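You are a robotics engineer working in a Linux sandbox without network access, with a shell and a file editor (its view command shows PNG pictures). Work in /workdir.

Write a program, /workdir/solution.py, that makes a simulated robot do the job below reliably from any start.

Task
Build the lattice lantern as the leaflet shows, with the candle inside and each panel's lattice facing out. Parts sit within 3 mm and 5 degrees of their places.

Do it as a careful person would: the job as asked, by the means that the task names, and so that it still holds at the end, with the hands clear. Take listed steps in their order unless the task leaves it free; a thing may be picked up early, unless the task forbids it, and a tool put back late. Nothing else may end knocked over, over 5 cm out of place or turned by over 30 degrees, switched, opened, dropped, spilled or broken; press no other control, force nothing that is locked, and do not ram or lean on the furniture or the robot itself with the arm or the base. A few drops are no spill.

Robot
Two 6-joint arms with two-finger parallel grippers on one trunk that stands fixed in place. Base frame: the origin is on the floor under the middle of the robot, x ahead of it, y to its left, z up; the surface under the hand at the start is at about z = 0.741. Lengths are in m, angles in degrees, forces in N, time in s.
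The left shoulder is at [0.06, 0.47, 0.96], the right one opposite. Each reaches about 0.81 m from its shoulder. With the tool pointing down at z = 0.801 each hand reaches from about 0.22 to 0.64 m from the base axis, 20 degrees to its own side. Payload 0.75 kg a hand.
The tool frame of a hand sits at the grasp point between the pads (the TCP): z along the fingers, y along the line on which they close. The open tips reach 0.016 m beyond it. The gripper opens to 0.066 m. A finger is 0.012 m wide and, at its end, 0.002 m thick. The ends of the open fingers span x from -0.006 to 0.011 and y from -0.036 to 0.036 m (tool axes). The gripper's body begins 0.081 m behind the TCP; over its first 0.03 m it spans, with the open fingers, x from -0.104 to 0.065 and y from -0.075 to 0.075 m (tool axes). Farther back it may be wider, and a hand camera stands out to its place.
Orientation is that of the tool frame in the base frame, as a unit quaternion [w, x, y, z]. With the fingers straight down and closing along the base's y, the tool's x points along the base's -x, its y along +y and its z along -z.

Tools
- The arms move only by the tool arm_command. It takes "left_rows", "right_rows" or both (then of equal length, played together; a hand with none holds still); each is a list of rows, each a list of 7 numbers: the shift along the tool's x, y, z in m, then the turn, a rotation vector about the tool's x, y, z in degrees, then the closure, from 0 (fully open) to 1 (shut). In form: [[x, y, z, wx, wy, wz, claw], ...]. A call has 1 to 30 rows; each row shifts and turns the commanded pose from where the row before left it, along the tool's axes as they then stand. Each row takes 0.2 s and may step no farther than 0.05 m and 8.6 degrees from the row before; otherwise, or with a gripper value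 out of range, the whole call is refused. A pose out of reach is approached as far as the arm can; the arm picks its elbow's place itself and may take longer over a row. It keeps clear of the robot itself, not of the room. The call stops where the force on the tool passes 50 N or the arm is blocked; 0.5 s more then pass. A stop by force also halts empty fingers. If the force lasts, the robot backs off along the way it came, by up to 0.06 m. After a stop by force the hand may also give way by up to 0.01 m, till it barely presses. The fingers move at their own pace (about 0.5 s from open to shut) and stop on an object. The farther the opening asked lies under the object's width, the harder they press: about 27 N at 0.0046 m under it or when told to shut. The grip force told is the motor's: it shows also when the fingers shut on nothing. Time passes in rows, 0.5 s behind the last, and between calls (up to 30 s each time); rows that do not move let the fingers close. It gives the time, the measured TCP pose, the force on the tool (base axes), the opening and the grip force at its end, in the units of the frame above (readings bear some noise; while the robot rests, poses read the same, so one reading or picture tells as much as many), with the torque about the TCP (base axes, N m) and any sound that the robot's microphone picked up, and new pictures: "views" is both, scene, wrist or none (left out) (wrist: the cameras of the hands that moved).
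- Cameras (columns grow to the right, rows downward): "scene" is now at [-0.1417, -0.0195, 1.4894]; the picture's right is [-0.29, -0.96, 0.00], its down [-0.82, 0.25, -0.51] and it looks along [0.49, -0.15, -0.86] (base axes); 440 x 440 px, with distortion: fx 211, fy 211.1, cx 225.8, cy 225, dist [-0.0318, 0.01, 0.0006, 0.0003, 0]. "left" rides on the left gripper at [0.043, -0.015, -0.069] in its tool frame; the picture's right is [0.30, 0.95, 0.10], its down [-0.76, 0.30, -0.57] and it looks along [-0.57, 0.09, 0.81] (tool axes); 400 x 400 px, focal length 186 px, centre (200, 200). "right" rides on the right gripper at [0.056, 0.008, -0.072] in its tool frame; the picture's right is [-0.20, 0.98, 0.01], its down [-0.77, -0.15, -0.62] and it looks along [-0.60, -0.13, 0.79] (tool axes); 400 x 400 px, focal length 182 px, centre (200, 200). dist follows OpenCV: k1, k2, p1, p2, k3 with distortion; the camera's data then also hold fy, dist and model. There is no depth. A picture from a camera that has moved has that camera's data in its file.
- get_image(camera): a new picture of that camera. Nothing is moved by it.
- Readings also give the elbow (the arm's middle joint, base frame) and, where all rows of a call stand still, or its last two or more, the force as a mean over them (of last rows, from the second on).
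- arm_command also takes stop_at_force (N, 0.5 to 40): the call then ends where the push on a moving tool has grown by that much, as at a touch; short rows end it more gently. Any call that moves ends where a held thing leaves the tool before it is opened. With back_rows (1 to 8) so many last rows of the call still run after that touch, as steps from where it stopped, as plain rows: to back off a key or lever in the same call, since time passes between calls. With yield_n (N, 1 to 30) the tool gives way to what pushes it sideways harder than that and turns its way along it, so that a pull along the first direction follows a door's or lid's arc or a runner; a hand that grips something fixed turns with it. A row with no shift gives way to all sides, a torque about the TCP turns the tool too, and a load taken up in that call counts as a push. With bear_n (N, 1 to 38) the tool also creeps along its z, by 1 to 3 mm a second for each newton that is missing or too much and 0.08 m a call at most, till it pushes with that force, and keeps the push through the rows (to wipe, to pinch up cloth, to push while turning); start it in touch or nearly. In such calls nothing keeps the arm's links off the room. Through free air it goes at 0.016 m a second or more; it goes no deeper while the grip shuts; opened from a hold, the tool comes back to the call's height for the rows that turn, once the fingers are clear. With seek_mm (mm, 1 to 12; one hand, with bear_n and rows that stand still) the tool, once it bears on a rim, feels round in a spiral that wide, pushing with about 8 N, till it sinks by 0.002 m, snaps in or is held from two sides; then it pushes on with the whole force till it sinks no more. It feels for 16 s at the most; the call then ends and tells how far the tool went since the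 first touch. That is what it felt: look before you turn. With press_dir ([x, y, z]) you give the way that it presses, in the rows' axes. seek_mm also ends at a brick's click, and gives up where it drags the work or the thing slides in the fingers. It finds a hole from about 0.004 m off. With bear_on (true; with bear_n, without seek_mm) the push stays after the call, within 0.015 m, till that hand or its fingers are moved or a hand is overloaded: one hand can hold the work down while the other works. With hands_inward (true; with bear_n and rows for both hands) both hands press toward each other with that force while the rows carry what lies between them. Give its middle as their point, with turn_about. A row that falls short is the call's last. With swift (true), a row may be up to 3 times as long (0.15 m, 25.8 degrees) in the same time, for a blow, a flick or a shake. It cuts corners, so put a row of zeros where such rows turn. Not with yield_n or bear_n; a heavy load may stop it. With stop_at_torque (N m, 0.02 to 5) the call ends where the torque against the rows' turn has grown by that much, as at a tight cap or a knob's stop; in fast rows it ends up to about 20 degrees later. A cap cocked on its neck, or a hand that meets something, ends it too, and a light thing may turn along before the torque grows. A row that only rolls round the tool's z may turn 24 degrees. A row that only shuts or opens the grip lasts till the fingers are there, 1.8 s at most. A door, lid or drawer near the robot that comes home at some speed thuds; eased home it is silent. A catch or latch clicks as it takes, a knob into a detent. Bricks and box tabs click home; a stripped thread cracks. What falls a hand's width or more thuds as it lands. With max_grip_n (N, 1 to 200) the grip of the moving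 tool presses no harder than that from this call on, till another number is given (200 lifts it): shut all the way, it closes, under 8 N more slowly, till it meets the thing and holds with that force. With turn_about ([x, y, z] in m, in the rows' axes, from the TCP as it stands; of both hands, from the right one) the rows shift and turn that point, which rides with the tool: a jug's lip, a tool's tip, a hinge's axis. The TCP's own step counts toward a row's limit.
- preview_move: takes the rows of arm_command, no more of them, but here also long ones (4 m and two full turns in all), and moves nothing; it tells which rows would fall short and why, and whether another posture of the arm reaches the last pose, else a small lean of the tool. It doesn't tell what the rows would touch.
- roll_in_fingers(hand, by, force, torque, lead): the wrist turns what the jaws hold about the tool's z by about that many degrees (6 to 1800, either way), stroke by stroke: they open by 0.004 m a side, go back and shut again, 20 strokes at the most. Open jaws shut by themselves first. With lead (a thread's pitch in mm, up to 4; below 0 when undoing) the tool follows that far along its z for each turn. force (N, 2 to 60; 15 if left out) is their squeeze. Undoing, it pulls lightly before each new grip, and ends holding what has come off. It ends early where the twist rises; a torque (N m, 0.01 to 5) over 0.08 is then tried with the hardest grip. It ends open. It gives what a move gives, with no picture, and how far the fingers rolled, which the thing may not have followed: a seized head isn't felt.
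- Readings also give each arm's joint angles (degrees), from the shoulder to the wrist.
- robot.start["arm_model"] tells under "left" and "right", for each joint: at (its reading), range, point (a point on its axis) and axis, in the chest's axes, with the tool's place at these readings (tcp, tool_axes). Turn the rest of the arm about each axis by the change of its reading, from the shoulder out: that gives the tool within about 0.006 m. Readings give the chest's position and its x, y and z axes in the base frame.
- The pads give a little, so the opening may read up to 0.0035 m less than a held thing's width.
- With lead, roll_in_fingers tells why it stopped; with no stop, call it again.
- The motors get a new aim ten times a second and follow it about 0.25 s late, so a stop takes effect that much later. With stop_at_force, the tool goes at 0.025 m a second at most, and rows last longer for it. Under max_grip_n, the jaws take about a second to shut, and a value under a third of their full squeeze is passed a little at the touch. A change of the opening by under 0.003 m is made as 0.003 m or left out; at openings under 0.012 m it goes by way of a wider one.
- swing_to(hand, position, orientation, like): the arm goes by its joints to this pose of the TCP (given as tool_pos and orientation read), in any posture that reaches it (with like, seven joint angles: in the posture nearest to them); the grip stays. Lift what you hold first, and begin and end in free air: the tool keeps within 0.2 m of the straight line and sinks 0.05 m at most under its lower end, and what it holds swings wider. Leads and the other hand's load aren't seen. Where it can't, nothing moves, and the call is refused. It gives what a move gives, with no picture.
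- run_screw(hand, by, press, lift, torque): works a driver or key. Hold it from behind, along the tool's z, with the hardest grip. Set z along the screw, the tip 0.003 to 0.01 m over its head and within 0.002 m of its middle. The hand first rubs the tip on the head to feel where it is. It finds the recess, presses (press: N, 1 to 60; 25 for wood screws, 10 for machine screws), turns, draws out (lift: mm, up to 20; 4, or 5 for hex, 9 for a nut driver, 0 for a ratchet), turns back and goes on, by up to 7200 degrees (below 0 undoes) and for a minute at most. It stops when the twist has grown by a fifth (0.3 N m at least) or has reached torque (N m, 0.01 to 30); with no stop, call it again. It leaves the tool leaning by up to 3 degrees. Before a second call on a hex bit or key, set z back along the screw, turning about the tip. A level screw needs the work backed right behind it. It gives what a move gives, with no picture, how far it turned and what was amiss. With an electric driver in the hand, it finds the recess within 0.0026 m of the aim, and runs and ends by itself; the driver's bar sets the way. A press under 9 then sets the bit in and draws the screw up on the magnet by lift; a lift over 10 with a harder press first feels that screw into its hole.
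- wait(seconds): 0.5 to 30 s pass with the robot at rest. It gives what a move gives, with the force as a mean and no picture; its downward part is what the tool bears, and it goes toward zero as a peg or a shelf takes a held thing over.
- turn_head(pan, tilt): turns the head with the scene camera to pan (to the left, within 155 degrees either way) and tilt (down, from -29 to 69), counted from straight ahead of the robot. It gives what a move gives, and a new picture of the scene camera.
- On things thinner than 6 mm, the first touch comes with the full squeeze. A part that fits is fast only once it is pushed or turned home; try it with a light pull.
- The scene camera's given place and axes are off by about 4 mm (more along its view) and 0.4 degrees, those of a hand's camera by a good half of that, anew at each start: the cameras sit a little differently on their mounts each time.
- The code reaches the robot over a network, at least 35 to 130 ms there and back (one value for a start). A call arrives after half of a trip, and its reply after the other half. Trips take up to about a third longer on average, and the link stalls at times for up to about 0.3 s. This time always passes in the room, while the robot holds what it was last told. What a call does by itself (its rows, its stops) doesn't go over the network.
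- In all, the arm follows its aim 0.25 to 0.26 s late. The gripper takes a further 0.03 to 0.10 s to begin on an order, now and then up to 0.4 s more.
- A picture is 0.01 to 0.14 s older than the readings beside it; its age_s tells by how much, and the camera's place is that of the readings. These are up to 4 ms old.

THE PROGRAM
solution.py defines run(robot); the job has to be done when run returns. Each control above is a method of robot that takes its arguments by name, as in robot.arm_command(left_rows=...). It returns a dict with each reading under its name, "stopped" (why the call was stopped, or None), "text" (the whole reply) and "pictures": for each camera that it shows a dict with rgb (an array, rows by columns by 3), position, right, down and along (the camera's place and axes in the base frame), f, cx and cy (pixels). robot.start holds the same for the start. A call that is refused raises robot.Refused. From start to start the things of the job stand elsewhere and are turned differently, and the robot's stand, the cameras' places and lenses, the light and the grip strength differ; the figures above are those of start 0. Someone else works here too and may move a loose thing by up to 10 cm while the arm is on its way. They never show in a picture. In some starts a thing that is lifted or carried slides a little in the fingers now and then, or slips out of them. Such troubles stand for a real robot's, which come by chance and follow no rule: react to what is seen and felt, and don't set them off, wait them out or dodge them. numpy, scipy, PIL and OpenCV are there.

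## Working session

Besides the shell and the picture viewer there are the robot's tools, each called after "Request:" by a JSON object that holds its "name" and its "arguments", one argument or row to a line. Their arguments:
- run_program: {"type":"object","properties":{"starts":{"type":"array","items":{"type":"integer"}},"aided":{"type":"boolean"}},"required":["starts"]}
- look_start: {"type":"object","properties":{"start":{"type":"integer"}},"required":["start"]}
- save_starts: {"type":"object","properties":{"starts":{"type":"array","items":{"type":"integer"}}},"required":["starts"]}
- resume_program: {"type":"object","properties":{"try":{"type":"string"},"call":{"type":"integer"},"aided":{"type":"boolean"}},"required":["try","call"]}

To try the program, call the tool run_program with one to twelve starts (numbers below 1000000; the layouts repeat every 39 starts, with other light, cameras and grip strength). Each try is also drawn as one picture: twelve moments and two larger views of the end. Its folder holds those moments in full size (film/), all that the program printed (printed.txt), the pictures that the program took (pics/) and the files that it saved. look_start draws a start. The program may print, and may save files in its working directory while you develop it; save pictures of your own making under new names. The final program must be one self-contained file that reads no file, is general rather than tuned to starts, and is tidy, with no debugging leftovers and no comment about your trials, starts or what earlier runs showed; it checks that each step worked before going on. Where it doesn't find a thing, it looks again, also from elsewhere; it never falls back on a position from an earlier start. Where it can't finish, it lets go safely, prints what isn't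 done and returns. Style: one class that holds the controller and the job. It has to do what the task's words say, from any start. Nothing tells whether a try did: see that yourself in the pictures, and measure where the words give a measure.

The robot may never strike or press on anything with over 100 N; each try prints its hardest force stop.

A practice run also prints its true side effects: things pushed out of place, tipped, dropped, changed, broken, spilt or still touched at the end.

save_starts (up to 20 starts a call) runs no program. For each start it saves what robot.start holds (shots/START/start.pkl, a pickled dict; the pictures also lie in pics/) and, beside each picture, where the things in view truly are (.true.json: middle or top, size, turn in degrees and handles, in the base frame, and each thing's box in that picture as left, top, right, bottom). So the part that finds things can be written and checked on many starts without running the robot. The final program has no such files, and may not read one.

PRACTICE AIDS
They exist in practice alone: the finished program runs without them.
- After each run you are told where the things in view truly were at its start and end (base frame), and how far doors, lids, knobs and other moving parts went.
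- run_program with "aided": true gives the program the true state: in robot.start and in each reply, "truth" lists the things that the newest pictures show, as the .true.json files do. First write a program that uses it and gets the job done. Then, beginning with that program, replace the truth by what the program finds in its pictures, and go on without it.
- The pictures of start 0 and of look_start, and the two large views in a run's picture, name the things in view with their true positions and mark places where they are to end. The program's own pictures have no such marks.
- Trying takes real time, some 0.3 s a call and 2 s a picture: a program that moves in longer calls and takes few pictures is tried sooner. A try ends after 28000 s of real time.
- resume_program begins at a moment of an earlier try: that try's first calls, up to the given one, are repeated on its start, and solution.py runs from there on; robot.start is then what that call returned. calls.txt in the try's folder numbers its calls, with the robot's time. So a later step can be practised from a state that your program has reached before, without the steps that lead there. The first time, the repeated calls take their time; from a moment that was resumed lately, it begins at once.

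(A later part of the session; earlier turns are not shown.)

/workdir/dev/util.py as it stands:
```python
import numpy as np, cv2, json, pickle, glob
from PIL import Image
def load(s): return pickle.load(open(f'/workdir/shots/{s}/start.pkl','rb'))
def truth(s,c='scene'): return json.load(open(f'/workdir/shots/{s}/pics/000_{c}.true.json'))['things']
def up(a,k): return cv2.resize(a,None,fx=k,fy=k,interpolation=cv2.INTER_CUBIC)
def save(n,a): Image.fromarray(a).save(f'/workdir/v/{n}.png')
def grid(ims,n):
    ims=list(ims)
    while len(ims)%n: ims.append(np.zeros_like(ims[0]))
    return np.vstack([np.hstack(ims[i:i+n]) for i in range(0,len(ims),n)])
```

```bash
cd /workdir; cat src/c_move.py
```

```text
    # ------------------------------------------------------------------------ moving

    def follow(self, arm, path, pace=0.03, from_aim=False):
        """Moves through joint readings, taking up each joint's dead band wherever it turns back.

        The path starts where the arm is, which makes up for what it lagged, or else where it was
        last aimed, which keeps the push bounded while it touches something.
        """
        last = arm.aim if from_aim else arm.joints
        commands = [last + SAG + arm.slack]
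        for joints in path:
            arm.slack = np.where(abs(joints - last) > 0.015 * DEG, np.sign(joints - last) * FRICTION, arm.slack)
            for command in (last + SAG + arm.slack, joints + SAG + arm.slack):
                tools = links(np.linspace(commands[-1], command, 9))[-1]
                steps = between(tools[:-1], tools[1:]).reshape(8, 2, 3)
                count = int(np.ceil(8 * (length(steps) / [pace, 7 * DEG]).max() - 1e-6))
                commands.extend(np.linspace(commands[-1], command, count + 1)[1:])
            last = joints
        arm.aim = last
        tools = links(np.array(commands + commands[-1:]))[-1]
        self.send(arm, between(tools[:-1], tools[1:]))

    def send(self, arm, steps):
        rows = np.column_stack([steps[:, :3], steps[:, 3:] / DEG, np.full(len(steps), arm.closure)]).tolist()
        for first in range(0, len(rows), 30):
            reply = self.robot.arm_command(**{f"{arm.name}_rows": rows[first:first + 30]})
            self.read(reply)
            if reply["stopped"]:
                arm.aim, arm.slack = arm.joints, -SAG
                raise RuntimeError(f"the {arm.name} arm was stopped: {reply['stopped']}")

    def set_opening(self, arm, opening):
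        closure = float(np.clip(1 - opening / FULL_OPENING, 0, 1))
        if closure != arm.closure:
            arm.closure = closure
            self.send(arm, np.zeros((5, 6)))

    def glide(self, arm, tools, pace=0.012, from_aim=False):
        """Moves the tool in straight lines through these poses."""
        last, path = self.tool(arm, arm.aim if from_aim else None), []
        for tool in np.reshape(tools, (-1, 4, 4)):
            step = between(last, tool)
            shares = np.linspace(0, 1, int(length(step[:3]) / pace) + 2)[1:, None]
            path.extend(self.solve(arm, last @ twist(shares * step)))
            last = tool
        if abs(np.diff([arm.joints] + path, axis=0)).max() > 40 * DEG:
            raise RuntimeError(f"the {arm.name} arm cannot follow a straight line here")
        self.follow(arm, np.clip(path, LOWEST - 4 * DEG, HIGHEST + 3 * DEG), pace * 1.5, from_aim)

    def settle(self, arm, tool, point, tolerance):
        """Corrects the tool's pose till a point of the room that rides with it is within the tolerance."""
        riding = apply(inverse(tool), point[None])
        for _ in range(5):
            self.glide(arm, tool)
            if length((apply(self.tool(arm), riding)[0] - point) * [1, 1, 0.5]) < tolerance:
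                return

    def obstacles(self, arm=None, skip=()):
        """Boxes that an arm must keep clear of: the resting parts, the trunk and the other arm."""
        boxes = [(self.pose(part), bounds) for part in self.located() for bounds in self.hulls(part)
                 if part not in skip and (not part.arm or arm and part.arm is not arm)]
        if arm:
            boxes += self.arm_boxes(self.other(arm), self.other(arm).joints)
        return boxes + [(shift(), TRUNK)]

    def arm_boxes(self, arm, joints):
        frames, span = arm.stand @ links(joints + arm.offsets), arm.opening / MM
        hand = HAND_BOXES + [box(60, 58 + span, -81, -20), box(38, 38 + span, -20, 16)]
        return [(frames[-1], bounds) for bounds in hand] + [(frames[3], box(380, 90, -45, 45, x=150))]

    def room_gaps(self, centres, radii):
        """Least distance of each set of balls from the table and the foreign things on it."""
        cells = (centres[..., 1::-1] - [GRID_Y[0], GRID_X[0]]) / CELL
        low, tall = np.moveaxis(lookup(self.room.distances, cells.clip(0, np.array(GRID[::-1]) - 1)), -1, 0)
        height = centres[..., Z] - self.table
        low, tall = np.maximum(low, height - 0.08), np.maximum(tall + 0.25 * height, height - 0.31)
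        return (np.minimum(height, np.minimum(low, tall)) - radii).min(-1)

    def clearance(self, arm, joints, opening, obstacles, load=None):
        """Least distance of the forearm, the hand and its load from everything, for each posture."""
        frames = [arm.stand @ frame for frame in links(joints + arm.offsets)]
        centres, radii = hand_balls(opening)
        if load:
            carried = apply(load.local, np.vstack([box_points(bounds, 0.025) for bounds in self.hulls(load)]))
            centres, radii = np.vstack([centres, carried]), np.r_[radii, np.zeros(len(carried))]
        forearm = np.linspace(0.1, FOREARM, 5)[:, None] * [1, 0, 0]
        centres = np.concatenate([apply(frames[-1], centres), apply(frames[3], forearm)], -2)
        radii = np.r_[radii, np.full(len(forearm), 0.045)]
        return np.minimum(gaps(centres, radii, obstacles), self.room_gaps(centres, radii))

    def travel(self, arm, goal):
        """Brings the arm to a posture by the shortest of some ways that keeps clear of everything."""
        start, home, up = arm.joints, self.parked(arm), np.array([0, -DEG, 0, 0, 0, 0])
        if abs(goal - start).max() < 0.5 * DEG:
            return
        ways = [[]] + [[start + up * a, goal + up * b] for a, b in itertools.product((2, 8, 16, 28), repeat=2)]
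        ways += [[start + up * rise, home, goal + up * rise] for rise in (0, 10, 25)]
        ways += [[end + up * 12 + self.random.normal(0, 12 * DEG, 6) for end in (start, goal)] for _ in range(60)]
        obstacles, best, worst = self.obstacles(arm), None, -np.inf
        for way in ways:
            corners = [start, *(np.clip(via, LOWEST, HIGHEST) for via in way), goal]
            path = np.vstack([np.linspace(a, b, int(abs((b - a) * [3, 3, 2, 1, 1.5, 1]).max() / (5 * DEG)) + 2)
                              for a, b in zip(corners, corners[1:])])
            gap, tips = self.clearance(arm, path, arm.opening, obstacles, arm.part), self.tool(arm, path)[:, :3, 3]
            needed = np.minimum(*(gap[end] - 3 * MM + 0.15 * length(tips - tips[end]) for end in (0, -1)))
            spare = (gap - needed.clip(None, 0.025)).min()
            if spare > worst:
                best, worst = corners[1:], spare
            if spare >= 0:
                break
        if worst < -0.012:
            raise RuntimeError(f"the {arm.name} arm finds no free way")
        self.follow(arm, best)

    def parked(self, arm):
        return solve_links(shift(0.3, -0.05 * SIDE[arm.name], 0.12) @ DOWN)

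    def park(self, arm):
        if abs(arm.joints - self.parked(arm)).max() > 4 * DEG:
            self.travel(arm, self.parked(arm))

    # ------------------------------------------------------------------------ looking

    def look(self, arm, leave=()):
        reply = self.robot.get_image(camera=arm.name)
        return self.observe(arm, reply["pictures"][arm.name], leave)

    def aim_camera(self, arm, points, distance, earlier=(), postures=(), keep_out=()):
        """Brings a free hand's camera to where it sees these points well.

        It avoids the directions of earlier pictures, earlier postures, and extra boxes.
        """
        target = points.mean(0)
        headings, tilts, rolls, factors = combinations(np.arange(0, 360, 20) * DEG, np.array([15, 32, 48, 62, 76]) * DEG,
                                                       np.arange(0, 360, 45) * DEG, [1, 1.25, 1.6, 2.1, 2.8])
        eyes = shift(*target) @ turn(Z, headings) @ turn(Y, tilts) @ DOWN @ turn(Z, rolls) @ shift(z=-distance * factors)
        joints = self.solve(arm, eyes @ turn(Y, 17 * DEG) @ shift(*-arm.mount[:3, 3]))
        costs = 0.3 * strain(joints) + 4 * np.log(factors) + (tilts / DEG - 42) ** 2 / 900 + 0.1 * length(joints - arm.joints)
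        for picture in earlier:
            toward = (target - picture.eye[:3, 3]) / length(target - picture.eye[:3, 3])
            costs += 3 * np.exp(-(length(eyes[:, :3, Z] - toward) / 0.7) ** 2)
        for posture in postures:
            costs += 3 * np.exp(-length((joints - posture) * [2, 2, 2, 1.5, 1.5, 0.7]) ** 2 / 2)
        order, obstacles, best = np.argsort(costs)[:np.isfinite(costs).sum()], self.obstacles(arm) + list(keep_out), []
        for first in range(0, len(order), 250):
            batch = order[first:first + 250]
            best.extend(batch[self.clearance(arm, joints[batch], FULL_OPENING, obstacles) > 0.02])
            if len(best) > 120:
                break
        if not best:
            raise RuntimeError(f"the {arm.name} hand finds no place to look from")
        other = self.other(arm)
        starts, ends = np.tile(points, (len(best), 1)), np.repeat(eyes[best, :3, 3], len(points), 0)
        blocked = np.any([hidden(starts, ends, pose, boxes)
                          for pose, boxes in self.screens() + [(self.tool(other), hand_boxes(other.opening))]], 0)
        self.travel(arm, joints[best[np.argmin(costs[best] + 8 * blocked.reshape(len(best), -1).mean(1))]])
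        self.set_opening(arm, FULL_OPENING)

    def outline(self, parts, most=60):
        """Some points of the room along the edges of these parts."""
        return thinned(np.vstack([self.edges_of(part, self.pose(part))[:, :3] for part in parts]), most)

    def nearest_arm(self, point):
        return min(self.arms, key=lambda arm: length(point - arm.shoulder[:3, 3]))

    def look_from_head(self):
        for arm in self.arms:
            self.park(arm)
        return self.picture(self.head, self.robot.get_image(camera="scene")["pictures"]["scene"])

    def map_room(self, picture):
        """Maps the table top, the low foreign things on it and the leaflets that stand behind them."""
        colour, bare, known = self.segment(picture)
        bare = self.table_map(picture, bare) > 0.6
        known = cv2.dilate(self.table_map(picture, known), np.ones((5, 5))) > 0
        top = cv2.erode(hulls_of(bare, 2000), np.ones((5, 5)))
        foreign = ~bare & ~known
        tall = hulls_of(foreign & (self.table_map(picture, colour)[..., 1] > 0.25) & (GRID_X[:, None] > 0.57), 300)
        low = cv2.morphologyEx(foreign * top, cv2.MORPH_OPEN, np.ones((5, 5)))
        self.room = Record(distances=np.dstack([distance_from(low), distance_from(tall)]),
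                           free=distance_from(1 - top * (1 - low) * (1 - tall)))

    # ------------------------------------------------------------------------ planning

    def jaws(self, kind):
        """Opening with which the fingers pass over this kind of part."""
        return min(HANDLING[kind].width * MM * self.scale + 0.016, FULL_OPENING)

    def access(self, part, poses, rise, obstacles=None):
        """Cost, by pose, arm and grasp, of holding a part there, of raising it and of drawing the hand back."""
        tools, costs = grasps(part.kind, self.scale)
        tools, table = poses[:, None] @ tools, []
        for arm in self.arms:
            joints = self.solve(arm, np.array([tools, tools @ shift(z=-STAND_OFF), shift(z=rise) @ tools]))
            cost = costs + strain(joints).max(0)
            cost[np.ptp(joints, axis=0).max(-1) > 90 * DEG] = np.inf
            possible = np.isfinite(cost)
            if obstacles and possible.any():
                gap = np.minimum(*(self.clearance(arm, stage[possible], self.jaws(part.kind), obstacles)
                                   for stage in joints[:2]))
                cost[possible] += np.where(gap > MM, (1 - gap / (6 * MM)).clip(0), np.inf)
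            table.append(cost)
        return np.stack(table, 1)

    def sharing(self, kind):
        """Cost, for each pair of grasps, of both hands holding the part at once."""
        if kind not in self.shared:
            tools, opening = grasps(kind, self.scale)[0], self.jaws(kind)
            centres, radii = hand_balls(opening)
            balls = apply(tools, centres)
            gap = np.array([[(length(first[:, None] - second) - radii - radii[:, None]).min() if apart else 0
                             for second, apart in zip(balls, length(balls.mean(1) - first.mean(0)) > 0.09)]
                            for first in balls])
            self.shared[kind] = np.where(gap > 0.022, 0.04 / gap.clip(0.01), np.inf)
        return self.shared[kind]

    def route(self, part, goals):
        """Cheapest way to bring a part to one of these poses, passing it between the hands as needed.

        Gives its cost, the index of the goal, and its legs: an arm, a grasp, and the pose in the air at
        which that arm takes the part over (None for the first).
        """
        tools = grasps(part.kind, self.scale)[0]
        rise = HANDLING[part.kind].rise * MM * self.scale + HOVER
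        others = self.obstacles(skip=[part])
        at_goals = self.access(part, goals, rise, others)
        if part.arm:
            held = np.full(at_goals.shape[1:], np.inf)
            held[self.arms.index(part.arm), length(between(inverse(part.local), tools) / spread(1, 1)).argmin()] = 0
        else:
            held = 0.5 * self.access(part, self.pose(part)[None], rise if part.parent is self.base else LIFT, others)[0]
        stages, passes = [held], []
        if part.kind not in ("base", "candle") and (held + at_goals).min() > at_goals.min() + PASSING:
            in_air = 0.3 * self.access(part, MEETINGS, 0, others)
            in_air[gaps(apply(MEETINGS, box_points(self.hulls(part)[-1], 0.02)), np.zeros(1), others) < 0.02] = np.inf
            pairs = in_air[:, 0, :, None] + in_air[:, 1, None, :]
            meetings, pairs = pairs.argmin(0), pairs.min(0) + self.sharing(part.kind) + PASSING
            for _ in range(3):
                totals = np.array([stages[-1][1] + pairs, stages[-1][0] + pairs.T])
                stages.append(totals.min(-1))
                passes.append(totals.argmin(-1))
        totals = np.array(stages)[:, None] + at_goals
        stage, goal, hand, grasp = np.unravel_index(totals.argmin(), totals.shape)
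        legs = []
        for before in passes[:stage][::-1]:
            given = before[hand, grasp]
            legs.append((self.arms[hand], tools[grasp], MEETINGS[meetings[(given, grasp) if hand else (grasp, given)]]))
            hand, grasp = 1 - hand, given
        legs.append((self.arms[hand], tools[grasp], None))
        return Record(cost=totals.min(), goal=goal, legs=legs[::-1])

    def seats(self, kind):
        """The free seats for this kind of part: for each, the poses on the base that fill it."""
        if kind == "candle":
            seats = (shift(z=17) @ turn(Z, np.arange(12) * 30 * DEG))[None]
        elif kind == "post":
            seats = QUARTERS[:, None] @ shift(-PITCH, -PITCH, 10)
        elif kind == "panel":
            seats = QUARTERS[:, None] @ shift(0, PITCH, 22)
        elif kind == "rail":
            seats = QUARTERS[:, None] @ shift(0, PITCH, 132) @ QUARTERS[::2]
        else:
            seats = QUARTERS[:2, None] @ shift(z=136) @ QUARTERS[::2]
        seats[..., :3, 3] *= MM * self.scale
        for part in self.parts:
            if part.fitted and part.kind == kind:
                seats = seats[length(seats[:, 0, :3, 3] - part.local[:3, 3]) > 0.02]
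            if part.fitted and part.kind == "rail" and kind in ("rail", "handle"):
                seats = seats[(abs(seats[:, 0, :3, X] @ part.local[:3, X]) > 0.7) == (kind == "rail")]
        return seats

    def list_parts(self):
        self.base = self.new_part("base")
        rack, holder = self.new_part("rack"), self.new_part("holder")
        for slot in RACK_SLOTS:
            self.new_part("panel", rack, shift(0, slot * MM, 10 * MM), PLAY["rack"])
        for x, y in CORNERS:
            self.new_part("post", holder, shift(35 * x * MM, 35 * y * MM, 16 * MM), PLAY["holder"])
        for kind in ("candle", "rail", "rail", "handle"):
            self.new_part(kind)
```

```bash
cd /workdir; cat src/d_job.py; cat dev/wrap.py dev/ed.py dev/rl.py
```

```text
    # ------------------------------------------------------------------------ finding the parts

    def adopt(self, picture, part):
        """Takes a lost part's place from a picture, if it shows there."""
        score, local, growth = self.detect(picture, part)
        if score > 0.08:
            part.local, part.misses = local, 0
            self.doubt(part.states, ON_TABLE * [10, 10, 0, 0, 0, 4], afresh=True)
            if self.covariance[1, 1] > 0.025 ** 2:
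                self.correct(np.eye(len(self.covariance))[1] * growth)
                self.covariance[1, 1] = 0.02 ** 2
        return score > 0.08

    def find(self, part):
        """Searches the table for a part: with the head first, then with the hands."""
        part.local = part.parent = None
        if self.adopt(self.look_from_head(), part):
            return
        for y, x in itertools.product((0.12, -0.12, 0.36, -0.4), (0.55, 0.3)):
            target = np.array([x, y, self.table])
            arm = self.nearest_arm(target)
            self.park(self.other(arm))
            self.aim_camera(arm, target[None], 0.3, keep_out=[(shift(z=self.table), box(2000, 2000, 0, 170))])
            if self.adopt(self.look(arm), part):
                return
        raise RuntimeError(f"{part.name} is nowhere to be seen")

    def survey(self):
        """Finds the parts and calibrates both arms on them."""
        for arm in self.arms:
            home = arm.shoulder @ links(self.parked(arm))[-1]
            self.read(self.robot.swing_to(hand=arm.name, position=home[:3, 3].tolist(), orientation=[0, 0, 1, 0]))
        picture = self.look_from_head()
        roots = [part for part in self.parts if not part.parent and self.adopt(picture, part)]
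        self.map_room(picture)
        for part in self.parts[:3]:
            if part not in roots:
                self.find(part)
        for arm in self.arms:
            near = sorted(roots, key=lambda part: length(self.middle(part) - arm.shoulder[:3, 3]))[:4]
            postures = []
            for part in [self.base, *near, self.base, *near[1:]]:
                self.aim_camera(arm, self.outline(self.family(part), 25), 0.26, postures=postures,
                                keep_out=[(shift(z=self.table), box(2000, 2000, 0, 165))])
                self.look(arm)
                postures.append(arm.joints)
            self.park(arm)

    def inspect(self, parts):
        """Measures resting parts of one family anew, from several sides; seeks them if they were moved."""
        root = parts[0].parent or parts[0]
        for _ in range(3):
            if root.local is None or root.misses >= 2:
                self.find(root)
            arm = self.nearest_arm(self.middle(root))
            self.park(self.other(arm))
            pictures = []
            for _ in range(2):
                self.aim_camera(arm, self.outline(parts), 0.17, pictures)
                pictures.append(self.look(arm, self.family(root)))
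            if self.refit(root, pictures, self.on_table(root, 4)) > CONVINCING:
                self.track(pictures[-1], root)
                if not root.misses:
                    break
            root.misses = 2
        else:
            raise RuntimeError(f"{root.name} cannot be made out")
        for _ in range(6):
            for part in parts:
                if not self.is_read(part):
                    part.facing = np.zeros(2)
                    if not part.parent or self.refit(part, pictures, PLAY[root.kind]) > CONVINCING:
                        for picture in pictures:
                            self.read_faces(picture, part)
            unread = [part for part in parts if not self.is_read(part)]
            if not unread:
                return
            self.aim_camera(arm, self.outline(unread[:1]), 0.17, pictures)
            pictures.append(self.look(arm, unread))
        if len(unread) == len(parts):
            raise RuntimeError(f"it cannot be told which way {unread[0].name} faces")

    @staticmethod
    def on_table(part, amount):
        """Covariance, in a part's own axes, of its sliding on the table by about so many millimetres."""
        moves = np.kron(np.eye(2), part.local[:3, :3].T) * ON_TABLE * amount
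        return moves @ moves.T

    # ------------------------------------------------------------------------ handling

    def close_on(self, arm, part, grasp):
        """Advances the open hand over a part and shuts it; tells whether the part is between the fingers."""
        pinch = (self.pose(part) @ grasp @ PINCH)[:3, 3]
        self.settle(arm, self.pose(part) @ grasp @ shift(z=-0.025), pinch, 1.5 * MM)
        self.glide(arm, self.pose(part) @ grasp @ shift(z=-0.005))
        self.settle(arm, self.pose(part) @ grasp, pinch, 0.7 * MM)
        self.set_opening(arm, 0)
        return self.holds(arm, part)

    def holds(self, arm, part):
        return abs(arm.opening + MM - HANDLING[part.kind].width * MM * self.scale) < 3 * MM

    def attach(self, arm, part, grasp):
        part.arm, part.parent, part.local, part.fitted, arm.part = arm, None, inverse(grasp), False, part
        self.doubt(part.states, spread(1.5, 1.5), afresh=True)

    def let_go(self, arm, kind):
        """Opens the fingers a little and draws the hand back along them."""
        arm.part = None
        self.set_opening(arm, self.jaws(kind))
        self.glide(arm, self.tool(arm) @ shift(z=-STAND_OFF), from_aim=True)

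    def check_hold(self, arm):
        """Raises, and marks the part as lost, if it has left the fingers."""
        part = arm.part
        if not self.holds(arm, part):
            arm.part = part.arm = part.local = None
            part.facing = np.zeros(2)
            raise RuntimeError(f"{part.name} has slipped out of the fingers")

    def pick(self, arm, part, grasp):
        root = part.parent or part
        self.park(self.other(arm))
        self.set_opening(arm, max(self.jaws(part.kind), 0.04))
        self.travel(arm, self.solve(arm, self.pose(part) @ grasp @ shift(z=-STAND_OFF)))
        self.doubt(root.states, ON_TABLE)
        part.misses = root.misses = 0
        self.look(arm)
        if part.misses:
            raise RuntimeError(f"{part.name} is not where it was")
        self.set_opening(arm, self.jaws(part.kind))
        if not self.close_on(arm, part, grasp):
            self.let_go(arm, part.kind)
            raise RuntimeError(f"the fingers have missed {part.name}")
        lift = HANDLING[part.kind].rise * MM * self.scale + HOVER if part.parent is self.base else LIFT
        self.attach(arm, part, grasp)
        self.glide(arm, shift(z=lift) @ self.tool(arm))
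        self.doubt(root.states, ON_TABLE)
        self.check_hold(arm)

    def measure_held(self, part, slip):
        """Measures, with both hands' cameras, how a part sits in the fingers and what is around it."""
        self.check_hold(part.arm)
        pictures = [self.look(arm, self.family(part)) for arm in (self.other(part.arm), part.arm)]
        moves = adjoint(inverse(part.local) @ PINCH) * spread((slip, 0.6, slip), (1, slip, 1))
        score = self.refit(part, pictures, moves @ moves.T)
        for picture in pictures:
            self.track(picture, part)
        return score > CONVINCING

    def hand_over(self, part, taker, grasp, meeting):
        giver = part.arm
        self.travel(giver, self.solve(giver, meeting @ inverse(part.local)))
        self.aim_camera(taker, self.outline([part]), 0.17)
        self.measure_held(part, 3)
        self.set_opening(taker, self.jaws(part.kind))
        self.travel(taker, self.solve(taker, self.pose(part) @ grasp @ shift(z=-STAND_OFF)))
        if not self.close_on(taker, part, grasp):
            self.let_go(taker, part.kind)
            raise RuntimeError(f"the {taker.name} hand has missed {part.name}")
        self.attach(taker, part, grasp)
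        self.let_go(giver, part.kind)
        self.park(giver)
        self.check_hold(taker)

    def insert(self, part, seat):
        """Lowers a held part into its seat on the base, feeling for the way in if it lands on the rim."""
        arm, helper = part.arm, self.other(part.arm)
        mouth = HANDLING[part.kind].rise * MM * self.scale

        def place(height):
            return self.pose(self.base) @ seat @ shift(z=height)

        def error():
            return between(place(0), self.pose(part))

        self.travel(arm, self.solve(arm, place(mouth + HOVER) @ inverse(part.local)))
        swept = self.solve(arm, place(np.linspace(0, mouth, 3)) @ inverse(part.local))
        rim = box_points(self.hulls(part)[0] * [1, 1, 0], 0.02)
        self.aim_camera(helper, thinned(np.vstack(apply(place(mouth + np.array([MM, HOVER - 4 * MM])), rim)), 40),
                        0.11 + 0.4 * np.ptp(rim[:, X]),
                        keep_out=[item for joints in swept for item in self.arm_boxes(arm, joints)])
        self.doubt(self.base.states, ON_TABLE)
        self.measure_held(part, 3)
        for attempt in range(4):
            self.settle(arm, place(mouth + 6 * MM) @ inverse(part.local), place(mouth)[:3, 3], 0.8 * MM)
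            self.measure_held(part, 2)
            for gap in (3.5, 2):
                self.settle(arm, place(mouth + gap * MM) @ inverse(part.local), place(mouth)[:3, 3], 0.4 * MM)
            if all(self.pass_ledge(part, place, ledge * MM * self.scale) for ledge in HANDLING[part.kind].ledges):
                break
            self.glide(arm, place(mouth + 12 * MM) @ inverse(part.local), from_aim=True)
            self.doubt(self.base.states, ON_TABLE)
        else:
            raise RuntimeError(f"{part.name} does not go into its seat")
        self.glide(arm, place(-2 * MM) @ inverse(part.local), 0.004, from_aim=True)
        part.arm, part.parent, part.local, part.fitted = None, self.base, seat.copy(), True
        self.doubt(part.states, PLAY["base"], afresh=True)
        self.doubt(self.base.states, ON_TABLE)
        self.let_go(arm, part.kind)
        pictures = [self.look(camera, [part]) for camera in (helper, arm)]
        self.refit(part, pictures, PLAY["base"])
        for picture in pictures:
            self.track(picture, part)
        self.park(helper)
        return between(seat, part.local)

    def pass_ledge(self, part, place, ledge):
        """Lowers a part past a height at which it can catch, circling lightly if it does."""
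        arm, angles = part.arm, np.linspace(0, 4 * np.pi, 17)

        def height():
            return between(place(0), self.pose(part))[Z]

        if height() > ledge + 5 * MM:
            self.glide(arm, place(ledge + 2 * MM) @ inverse(part.local), 0.006)
        self.glide(arm, place(ledge - 4.5 * MM) @ inverse(part.local), 0.002, from_aim=True)
        for radius, push in ((1.2, 5), (2.2, 6), (3.5, 7)):
            if height() < ledge - 2.5 * MM:
                break
            circle = (shift(radius * MM * np.cos(angles), radius * MM * np.sin(angles))
                      @ turn(Z, radius * 0.6 * DEG * np.sin(1.5 * angles)))
            self.glide(arm, place(ledge - push * MM) @ np.vstack([circle, [np.eye(4)]]) @ inverse(part.local),
                       from_aim=True)
        return height() < ledge - 2.5 * MM

    # ------------------------------------------------------------------------ the job

    def fit_next(self, kind):
        """Fits one part of this kind; of posts and panels, the seat that is hardest to reach comes first."""
        parts = [part for part in self.all_of(kind) if not part.fitted]
        parts = [part for part in parts if part.arm] or [part for part in parts if part.parent is parts[0].parent]
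        if not parts[0].parent:
            parts = parts[:1]
        if not parts[0].arm:
            self.inspect(parts)
        seats, rise = self.seats(kind), HANDLING[kind].rise * MM * self.scale + HOVER
        if kind in FACES:
            seats = seats[[np.argmax([self.access(parts[0], self.pose(self.base) @ seat, rise).min() for seat in seats])]]
        seats = np.vstack(seats)
        route, part = min(((self.route(part, self.pose(self.base) @ seats), part) for part in parts if self.is_read(part)),
                          key=lambda pair: pair[0].cost)
        if np.isinf(route.cost):
            raise RuntimeError(f"no {kind} can be brought to its seat")
        for arm, grasp, meeting in route.legs:
            if meeting is not None:
                self.hand_over(part, arm, grasp, meeting)
            elif not part.arm:
                self.pick(arm, part, grasp)
        self.insert(part, seats[route.goal])

    def build(self):
        if not self.parts:
            self.list_parts()
            self.survey()
        for kind in ("candle", "post", "panel", "rail", "handle"):
            troubles = 0
            while not all(part.fitted for part in self.all_of(kind)):
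                try:
                    self.fit_next(kind)
                except RuntimeError as trouble:
                    print(trouble)
                    troubles += 1
                    if troubles > 1:
                        return
        for arm in self.arms:
            self.park(arm)


def run(robot):
    LanternBuilder(robot).build()
import os; os.environ['OMP_NUM_THREADS']=os.environ['OPENBLAS_NUM_THREADS']='1'
import pickle,time,traceback,shutil,glob
from lantern import *
from guard import watchdog
cv2.setNumThreads(1)
np.set_printoptions(precision=1,suppress=True,linewidth=200)
U=1/spread(1,1)
class Proxy:
    def __init__(s,r): s.r=r; s.start=r.start; s.Refused=r.Refused; s.n=0; s.f=open('calls.pkl','wb'); s.log=open('log.txt','w',buffering=1); s.last=r.start
    def __getattr__(s,k):
        def f(**kw):
            r=getattr(s.r,k)(**kw); s.n+=1; s.last=r
            pickle.dump((s.n,k,kw,{**r,'pictures':{c:{a:b for a,b in p.items() if a!='rgb'} for c,p in r['pictures'].items()}}),s.f); s.f.flush()
            if r.get('stopped') or any(w in r['text'] for w in('out of reach','short','sound','thud','click','itself')):
                s.say('   !!',k,r.get('stopped'),[l[:200] for l in r['text'].split('\n') if not l.startswith(('left_','right_','chest','head','clock'))])
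            return r
        return f
    def say(s,*a): print(s.n,*a,file=s.log)
def state(b): return {k:v for k,v in b.__dict__.items() if k not in('robot','cur')}
class Dev(LanternBuilder):
    cur=None
    def say(s,*a): s.robot.say(*a)
    def dump(s,name,full=False): pickle.dump({k:v for k,v in state(s).items() if full or k not in('room','shared')},open(f'st/{name}.pkl','wb'))
    def observe(s,arm,shot,leave=()):
        s.dump('%03d'%s.robot.n); p=super().observe(arm,shot,leave); m=[f'{q.name}:{q.misses}' for q in s.parts if q.misses and q.name in s.__dict__.setdefault('miss',[])]; s.miss=[]
        if m: s.say('   missed',arm.name,*m)
        return p
    def track(s,pic,p):
        m=p.misses; r=super().track(pic,p)
        if p.misses>m: s.__dict__.setdefault('miss',[]).append(p.name)
        return r
    def fit_next(s,k):
        s.dump('step%03d'%s.robot.n,True); s.say('=== step',k,'t=%.0f cpu=%.0f'%(s.robot.last.get('clock',0),time.process_time()),'s=%.4f z=%.4f'%(s.scale,s.table)); return super().fit_next(k)
    def detect(s,pic,p,*a):
        r=super().detect(pic,p,*a); s.say('  detect',p.name,pic.camera.name,'%.2f'%r[0],None if r[1] is None else r[1][:2,3]*1000); return r
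    def refit(s,p,pics,d):
        a=p.local; r=super().refit(p,pics,d); s.say('  refit',p.name,'%.2f'%r,between(a,p.local)*U); return r
    def pick(s,arm,p,g,*a): s.say(' pick',p.name,arm.name,'tilt %.0f'%np.degrees(np.arccos(-g[2,2])),(g@PINCH)[:3,3]*1000); return super().pick(arm,p,g,*a)
    def hand_over(s,p,arm,g,m): s.say(' pass',p.name,arm.name,'tilt %.0f'%np.degrees(np.arccos(-g[2,2])),(g@PINCH)[:3,3]*1000); return super().hand_over(p,arm,g,m)
    def close_on(s,arm,p,g):
        r=super().close_on(arm,p,g); s.say('  closed',r,'w=%.1f'%(arm.opening*1000),between(s.pose(p)@g,s.tool(arm))*U); return r
    def insert(s,p,seat):
        s.say(' insert',p.name,p.arm.name,seat[:3,3]*1000); s.cur=(p,seat)
        try: r=super().insert(p,seat); s.say(' placed',p.name,between(seat,p.local)*U); return r
        finally: s.cur=None
    def glide(s,arm,t,pace=.012,from_aim=False):
        super().glide(arm,t,pace,from_aim)
        if s.cur and s.cur[0].arm is arm:
            p,seat=s.cur; G=s.pose(s.base)@seat; s.say('      g' if not from_aim else '      G','aim %.1f'%(between(G,s.tool(arm,arm.aim)@p.local)[2]*1000),between(G,s.pose(p))*U)
def run(robot,B=Dev,limit=3000,resume=None):
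    watchdog(limit); os.makedirs('st',exist_ok=True); shutil.copy('/workdir/dev/lantern.py','lantern_used.txt'); px=Proxy(robot)
    if robot.start['clock']>1:
        b=B.__new__(B); b.__dict__.update(pickle.load(open(resume,'rb'))); b.robot=px; px.n=int(resume.split('step')[-1][:-4])
    else: b=B(px)
    import lantern; lantern.print=lambda *a:(px.say('PRINT',*a),print(px.n,*a,flush=True))
    try: b.build()
    except Exception: px.say(traceback.format_exc()); print(traceback.format_exc()[-600:])
    b.dump('end',True); px.say('END fitted',sum(p.fitted for p in b.parts),'cpu %.0f'%time.process_time()); print('fitted',sum(p.fitted for p in b.parts))
import glob
def sub(old,new):
    hits=[f for f in sorted(glob.glob('/workdir/src/[a-z]_*.py')) if old in open(f).read()]
    assert len(hits)==1 and open(hits[0]).read().count(old)==1,(hits,old[:80])
    s=open(hits[0]).read(); open(hits[0],'w').write(s.replace(old,new)); build()
def redef(new):
    """Replace the def(s) of the same name and indentation."""
    import re
    new=new.strip('\n')+'\n'; ind=re.match(' *',new).group(); name=re.search(r'def (\w+)\(',new).group(1)
    pat=re.compile(r'^%sdef %s\(.*\n(?:(?:%s .*)?\n)*'%(ind,name,ind),re.M)
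    for f in sorted(glob.glob('/workdir/src/[a-z]_*.py')):
        s=open(f).read(); m=pat.search(s)
        if m:
            tail=len(m.group())-len(m.group().rstrip('\n'))
            open(f,'w').write(s[:m.start()]+new+'\n'*(tail-1)+s[m.end():]); return build()
    raise KeyError(name)
def undef(name,ind='    '):
    redef(ind+'def %s(): XX'%name); sub(ind+'def %s(): XX\n\n'%name+('' if ind else '\n'),'')
def build(): open('/workdir/dev/lantern.py','w').write(''.join(open(f).read() for f in sorted(glob.glob('/workdir/src/[a-z]_*.py'))))
from wrap import *
from util import save,grid
from PIL import Image
def calls(run):
    f=open(f'/workdir/runs/{run}/calls.pkl','rb'); L=[]
    while True:
        try: L.append(pickle.load(f))
        except Exception: return L
def st(run,n,B=LanternBuilder):
    b=B.__new__(B); b.__dict__.update(pickle.load(open(f'/workdir/runs/{run}/st/{n if isinstance(n,str) else "%03d"%n}.pkl','rb'))); return b
def plot(series,xr,yr,w=500,h=330,title=''):
    im=np.full((h,w,3),255,np.uint8); f=lambda x,y:(int((x-xr[0])/(xr[1]-xr[0])*w),int(h-(y-yr[0])/(yr[1]-yr[0])*h))
    for r,ax in((xr,0),(yr,1)):
        s=10**np.floor(np.log10((r[1]-r[0])/3)); s*=2 if (r[1]-r[0])/s>12 else 1
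        for v in np.arange(np.ceil(r[0]/s),r[1]/s)*s:
            a,b=(f(v,yr[0]),f(v,yr[1])) if ax==0 else (f(xr[0],v),f(xr[1],v)); cv2.line(im,a,b,(150,)*3 if abs(v)<1e-9 else (225,)*3); cv2.putText(im,'%g'%round(v,4),(a[0]+1,a[1]-2),0,.35,(0,0,0))
    for (x,y),c in zip(series,[(220,0,0),(0,0,220),(0,150,0),(200,130,0)]):
        for p in zip(x,y): cv2.circle(im,f(*np.clip(p,-1e4,1e4)),1,c,-1)
    cv2.putText(im,title,(40,14),0,.5,(0,0,0)); return im
```

```bash
cd /workdir; ls runs; ls runs/010_start6; cat runs/010_start6/log.txt | cut -c1-150 | tail -150
```

```text
002_start1
004_start0
005_start0
005_start1
006_start3
006_start6
006_start8
007_start6
007_start8
008_start6
009_start6
010_start3
010_start33
010_start6
011_start3
calls.pkl
calls.txt
film
film.png
lantern_used.txt
log.txt
pics
printed.txt
solution.py
st
698       g aim 111.4 [  0.2  -2.5 110.7   0.    0.1   0. ]
699       G aim 104.9 [ -2.5  -5.1 111.1  -0.1   0.8   0.6]
701       G aim 104.4 [ -1.8  -3.9 110.7  -0.2   0.5   0.4]
703       G aim 103.4 [ -2.5  -3.2 111.   -0.1   1.    0.5]
705       G aim 102.4 [ -1.1  -5.1 106.4  -0.4   0.7   0.4]
706       g aim 7.0 [ 2.1  4.9  3.5  0.4 -0.7 -0.1]
707       G aim 0.5 [ 2.   4.7 -4.7  0.4 -0.8 -0.2]
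708       G aim -2.0 [ 2.   4.3 -6.   0.4 -0.8 -0.2]
711    missed right base 1:1 panel 1:1 panel 2:1 post 2:1 post 4:1
712    missed left base 1:2 rack 1:1 panel 2:2 post 2:2 post 3:1 post 4:2 candle 1:1 rail 2:1
712   refit panel 4 0.36 [ -1.    0.7 -12.9  -4.3  -0.    0.9]
714  placed panel 4 [ -0.2   1.9 -15.6  -2.7  -0.2   1.6]
714 === step panel t=1588 cpu=46 s=0.9943 z=0.7454
720    missed right panel 1:2 post 1:1
720   refit rack 1 0.51 [-1.3 -0.3  0.   0.   0.   0.7]
720  pick panel 3 right tilt 48 [ 32.8   0.  102.4]
724    missed right base 1:1
729   closed True w=5.0 [ 0.3 -0.1 -0.2 -0.1 -0.1  0.1]
730  pass panel 3 left tilt 24 [-15.9   0.  101.5]
734    missed left base 1:2 panel 2:3 post 2:1 post 3:1 post 4:1
735    missed right base 1:3 panel 2:4 post 3:2 post 4:2
735   refit panel 3 0.53 [-0.3 -0.8  0.2 -0.1  0.2  0.5]
747   closed True w=5.0 [-1.1 -0.6 -0.3  0.2 -0.2 -0.1]
750  insert panel 3 left [51.7 -0.  21.9]
755    missed right panel 1:1 panel 2:5 post 3:3 post 4:3
756    missed left base 1:4 panel 1:2 panel 2:6 post 2:2
756   refit panel 3 0.59 [ 1.1 -1.  -0.3 -0.7 -0.2 -0.1]
757       g aim 127.3 [ -0.1  -1.  126.2   0.1   0.2  -0.1]
758       g aim 127.3 [  0.4  -0.4 125.9  -0.1  -0.1   0.1]
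759       g aim 127.3 [ -1.1  -0.9 131.4  -0.3  -0.2  -0. ]
760       g aim 127.3 [ -0.9   1.7 122.1   0.3   0.2  -0.1]
761       g aim 127.3 [  0.6  -0.6 127.3   0.1  -0.1   0.1]
762    missed right panel 1:3 panel 2:7 post 3:1 post 4:4
763    missed left base 1:5 panel 1:4 panel 2:8 post 2:3
763   refit panel 3 0.58 [ 0.3  0.2  0.3  0.1 -0.   0.1]
764       g aim 124.8 [  0.4  -0.3 125.6   0.1  -0.1  -0.2]
765       g aim 124.8 [ -0.5  -1.2 124.2  -0.4   0.2   0.3]
766       g aim 124.8 [ -0.2   1.2 127.4   0.3   0.1  -0.1]
767       g aim 124.8 [  0.4  -0.6 125.6  -0.1  -0.2  -0. ]
768       g aim 124.8 [ -0.3   0.7 122.5   0.1   0.    0. ]
769       g aim 123.3 [ -0.    0.9 122.3   0.1   0.2  -0. ]
770       g aim 123.3 [  1.4  -2.1 124.7  -0.4  -0.3   0.1]
771       g aim 123.3 [ -0.6   0.8 123.8   0.1   0.1   0. ]
772       g aim 123.3 [ -0.1   1.3 121.9   0.3   0.1  -0.1]
773       g aim 123.3 [  1.   -0.7 124.1  -0.2  -0.2   0.1]
774       G aim 115.8 [ -0.7  -1.3 116.2  -0.3  -0.2  -0.1]
775       g aim 111.4 [ -0.3  -0.3 110.6   0.    0.2   0.2]
776       G aim 104.9 [  0.2   0.6 104.5   0.    0.1   0.3]
777       g aim 7.0 [ 1.6  0.8  7.4 -0.  -0.1  0.1]
778       G aim 0.5 [ 2.   1.2  2.2  0.  -0.3  0.1]
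779       G aim -2.0 [ 2.2  0.7  0.4 -0.  -0.3  0.1]
782    missed right panel 1:5 panel 2:9 post 3:2 post 4:5
783    missed left base 1:6 rack 1:1 panel 1:6 panel 2:10 post 2:4 post 3:3 post 4:6 candle 1:2
783   refit panel 3 0.13 [0. 0. 0. 0. 0. 0.]
784  placed panel 3 [0. 0. 0. 0. 0. 0.]
784 === step rail t=1745 cpu=49 s=0.9944 z=0.7454
787    missed left panel 3:2 handle 1:1
789    missed left base 1:7
789   refit rail 1 0.55 [-0.1  0.8  0.   0.   0.   0.1]
789  pick rail 1 left tilt 0 [-13.9   0.    7. ]
792    missed left base 1:8
801   closed True w=19.1 [-0.3 -1.5  2.   0.4 -0.1 -0.4]
802  insert rail 1 left [ 51.7  -0.  131.3]
805    missed right base 1:9 panel 1:7 panel 2:11 post 1:1 post 3:4 post 4:1 candle 1:3
806    missed left base 1:10 panel 1:8 panel 2:12 post 1:2 post 2:5 candle 1:4
806   refit rail 1 0.55 [ 1.1 -0.1  2.1  0.3 -0.1 -0.7]
807       g aim 17.9 [-0.1  0.8 14.9  0.2  0.2  0.2]
808       g aim 17.9 [ 0.2 -0.3 18.9 -0.1 -0.   0. ]
809    missed right base 1:11 panel 1:9 panel 2:13 panel 3:1 post 1:3 post 3:5 candle 1:5
810    missed left base 1:12 panel 1:10 panel 2:14 post 1:4 post 2:1 candle 1:6
810   refit rail 1 0.54 [ 0.2 -0.1 -0.1  0.1  0.1 -0.2]
811       g aim 15.4 [-0.9  0.3 16.   0.1  0.1  0. ]
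812       g aim 15.4 [ 0.8 -1.  15.5 -0.3 -0.2  0.1]
813       g aim 15.4 [-0.6  0.2 15.3 -0.   0.2  0. ]
814       g aim 15.4 [-1.  -0.3 15.5  0.1  0.   0. ]
815       g aim 15.4 [ 0.8  0.8 15.2  0.1  0.  -0. ]
816       g aim 13.9 [-1.7 -0.6 14.2  0.   0.1  0. ]
817       g aim 13.9 [ 2.2  0.5 14.1  0.  -0.2  0. ]
818       g aim 13.9 [-0.1 -1.  14.1 -0.2  0.1 -0. ]
819       g aim 13.9 [ 0.1 -0.8 13.8 -0.1  0.  -0. ]
820       g aim 13.9 [-1.4  2.3 13.4  0.3  0.2 -0. ]
821       G aim 6.4 [-0.9  1.5  7.3  0.4 -0.2  0. ]
822       G aim -2.0 [-0.5  1.4  0.4  0.3 -0.3  0.1]
823    !! arm_command None ["left joints allow a turn about the tool's z of: [50.0, -290.0]", 'heard: thud']
825    missed right base 1:13 panel 1:11 panel 2:15 post 1:5 post 3:6 post 4:1 candle 1:7
826    missed left base 1:14 rack 1:1 panel 1:12 panel 2:16 post 1:6 candle 1:8
826   refit rail 1 0.02 [0. 0. 0. 0. 0. 0.]
827  placed rail 1 [-0.  0.  0.  0.  0.  0.]
827 === step rail t=1816 cpu=51 s=0.9942 z=0.7454
830    missed right rail 1:2
832   refit rail 2 0.54 [-0.2  0.3  0.   0.   0.  -0. ]
832  pick rail 2 right tilt 24 [13.9  0.   9. ]
844   closed True w=19.1 [-1.3  1.7 -3.7 -0.2 -0.5 -0.1]
845  insert rail 2 right [-51.7   0.  131.3]
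850    missed left base 1:15 panel 1:13 panel 2:17 post 4:2 rail 1:3
851    missed right panel 2:18 post 3:7 rail 1:4
851   refit rail 2 0.51 [-2.  -0.  -3.  -0.2  0.7  0.4]
852       g aim 17.9 [ 1.8  4.3 12.5  0.3 -0.8 -0.4]
853       g aim 17.9 [-0.3 -1.1 17.1 -0.  -0.1 -0.1]
854       g aim 17.9 [-1.  -0.3 17.2  0.1  0.  -0.1]
855       g aim 17.9 [ 0.7  0.9 13.   0.4 -0.3 -0. ]
856       g aim 17.9 [-0.2 -0.2 18.7 -0.2 -0.1 -0.1]
857    missed left base 1:1 panel 1:14 panel 2:19 post 4:3 rail 1:5
858    missed right panel 2:20 post 3:8 rail 1:6
858   refit rail 2 0.50 [-0.2  0.1 -0.6  0.  -0.  -0.1]
859       g aim 15.4 [ 1.   0.2 14.   0.1  0.1  0.2]
860       g aim 15.4 [ 0.8  0.7 16.1  0.2 -0.1  0.2]
861       g aim 15.4 [-0.7 -0.2 18.7 -0.3  0.1 -0.2]
862       g aim 15.4 [ 0.5  0.3 15.1  0.2  0.2  0.2]
863       g aim 15.4 [-0.8 -0.8 18.3 -0.1  0.   0.2]
864       g aim 13.9 [ 0.2 -0.5 10.2 -0.3 -0.   0. ]
865       g aim 13.9 [-0.4 -0.6 17.6  0.1  0.2 -0.2]
866       g aim 13.9 [-0.9  0.2 15.4 -0.1 -0.1  0.2]
867       g aim 13.9 [ 0.8 -0.2 12.9  0.2  0.1  0. ]
868       g aim 13.9 [-0.8  0.8 14.2 -0.1 -0.1  0. ]
869       G aim 6.4 [-1.   1.2  7.  -0.1  0.1 -0.1]
870       G aim -2.0 [-1.9  0.5 -0.2 -0.3  0.2 -0.1]
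873    missed left base 1:1 panel 2:21 post 4:4 rail 1:7
874    missed right base 1:2 panel 2:22 post 1:1 post 3:9 candle 1:9 rail 1:8
874   refit rail 2 0.35 [-0.5  2.6 -6.6  1.6  7.3  3.8]
875  placed rail 2 [-0.2  3.1 -6.3  5.   9.3  3.4]
875 === step handle t=1904 cpu=53 s=0.9945 z=0.7454
881    missed left base 1:3 post 4:5
881   refit handle 1 0.33 [ 0.8 -0.4  0.   0.   0.  -1.1]
881  pick handle 1 left tilt 12 [ 0.   0.  13.1]
893   closed True w=10.9 [ 0.3 -1.1  0.6  0.1  0.1  0. ]
894  insert handle 1 left [  0.    0.  135.3]
899    missed right base 1:4 post 1:2 post 4:6 rail 1:9
900    missed left rack 1:1 panel 2:23 post 1:3 post 2:1 rail 2:1
900   refit handle 1 0.50 [-0.5  0.3  0.8  0.6 -0.3  0.1]
901       g aim 15.9 [-0.2 -0.  16.5  0.1  0.3 -0. ]
902    missed right base 1:5 post 1:4 post 4:7 rail 1:10
903    missed left rack 1:1 panel 2:24 post 1:5 post 2:1 rail 2:1
903   refit handle 1 0.51 [-0.1  0.5 -0.3  0.8 -0.2  0.1]
904       g aim 13.4 [-0.4 -1.3 16.  -0.1  0.2  0.1]
905       g aim 13.4 [-0.5  1.6 13.7  0.1 -0.  -0.2]
906       g aim 13.4 [ 1.4 -1.1 11.2 -0.  -0.4  0.1]
907       g aim 13.4 [ 0.1  0.6 12.   0.  -0.1 -0.1]
908       g aim 13.4 [ 0.1  0.4 14.2  0.3  0.1  0.1]
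909       g aim 11.9 [-0.7  0.1 13.2 -0.3  0.1 -0.2]
910       g aim 11.9 [-0.  -0.6 12.4 -0.2  0.   0. ]
911       g aim 11.9 [ 0.3 -0.1 12.   0.2  0.   0.1]
912       G aim 5.4 [ 1.2 -0.1  3.4  0.3 -0.1  0.2]
913       G aim 0.5 [ 0.4 -0.7  0.5  0.1  0.1  0.3]
914       G aim -2.0 [-0.2 -1.2 -0.1  0.   0.2  0.3]
917    missed right base 1:6 post 1:6 post 4:8 rail 1:11 rail 2:2
918    missed left rack 1:1 panel 2:25 panel 4:1 post 1:7 post 2:1 rail 1:12 rail 2:3
918   refit handle 1 0.04 [0. 0. 0. 0. 0. 0.]
920  placed handle 1 [0. 0. 0. 0. 0. 0.]
921 END fitted 12 cpu 55
```

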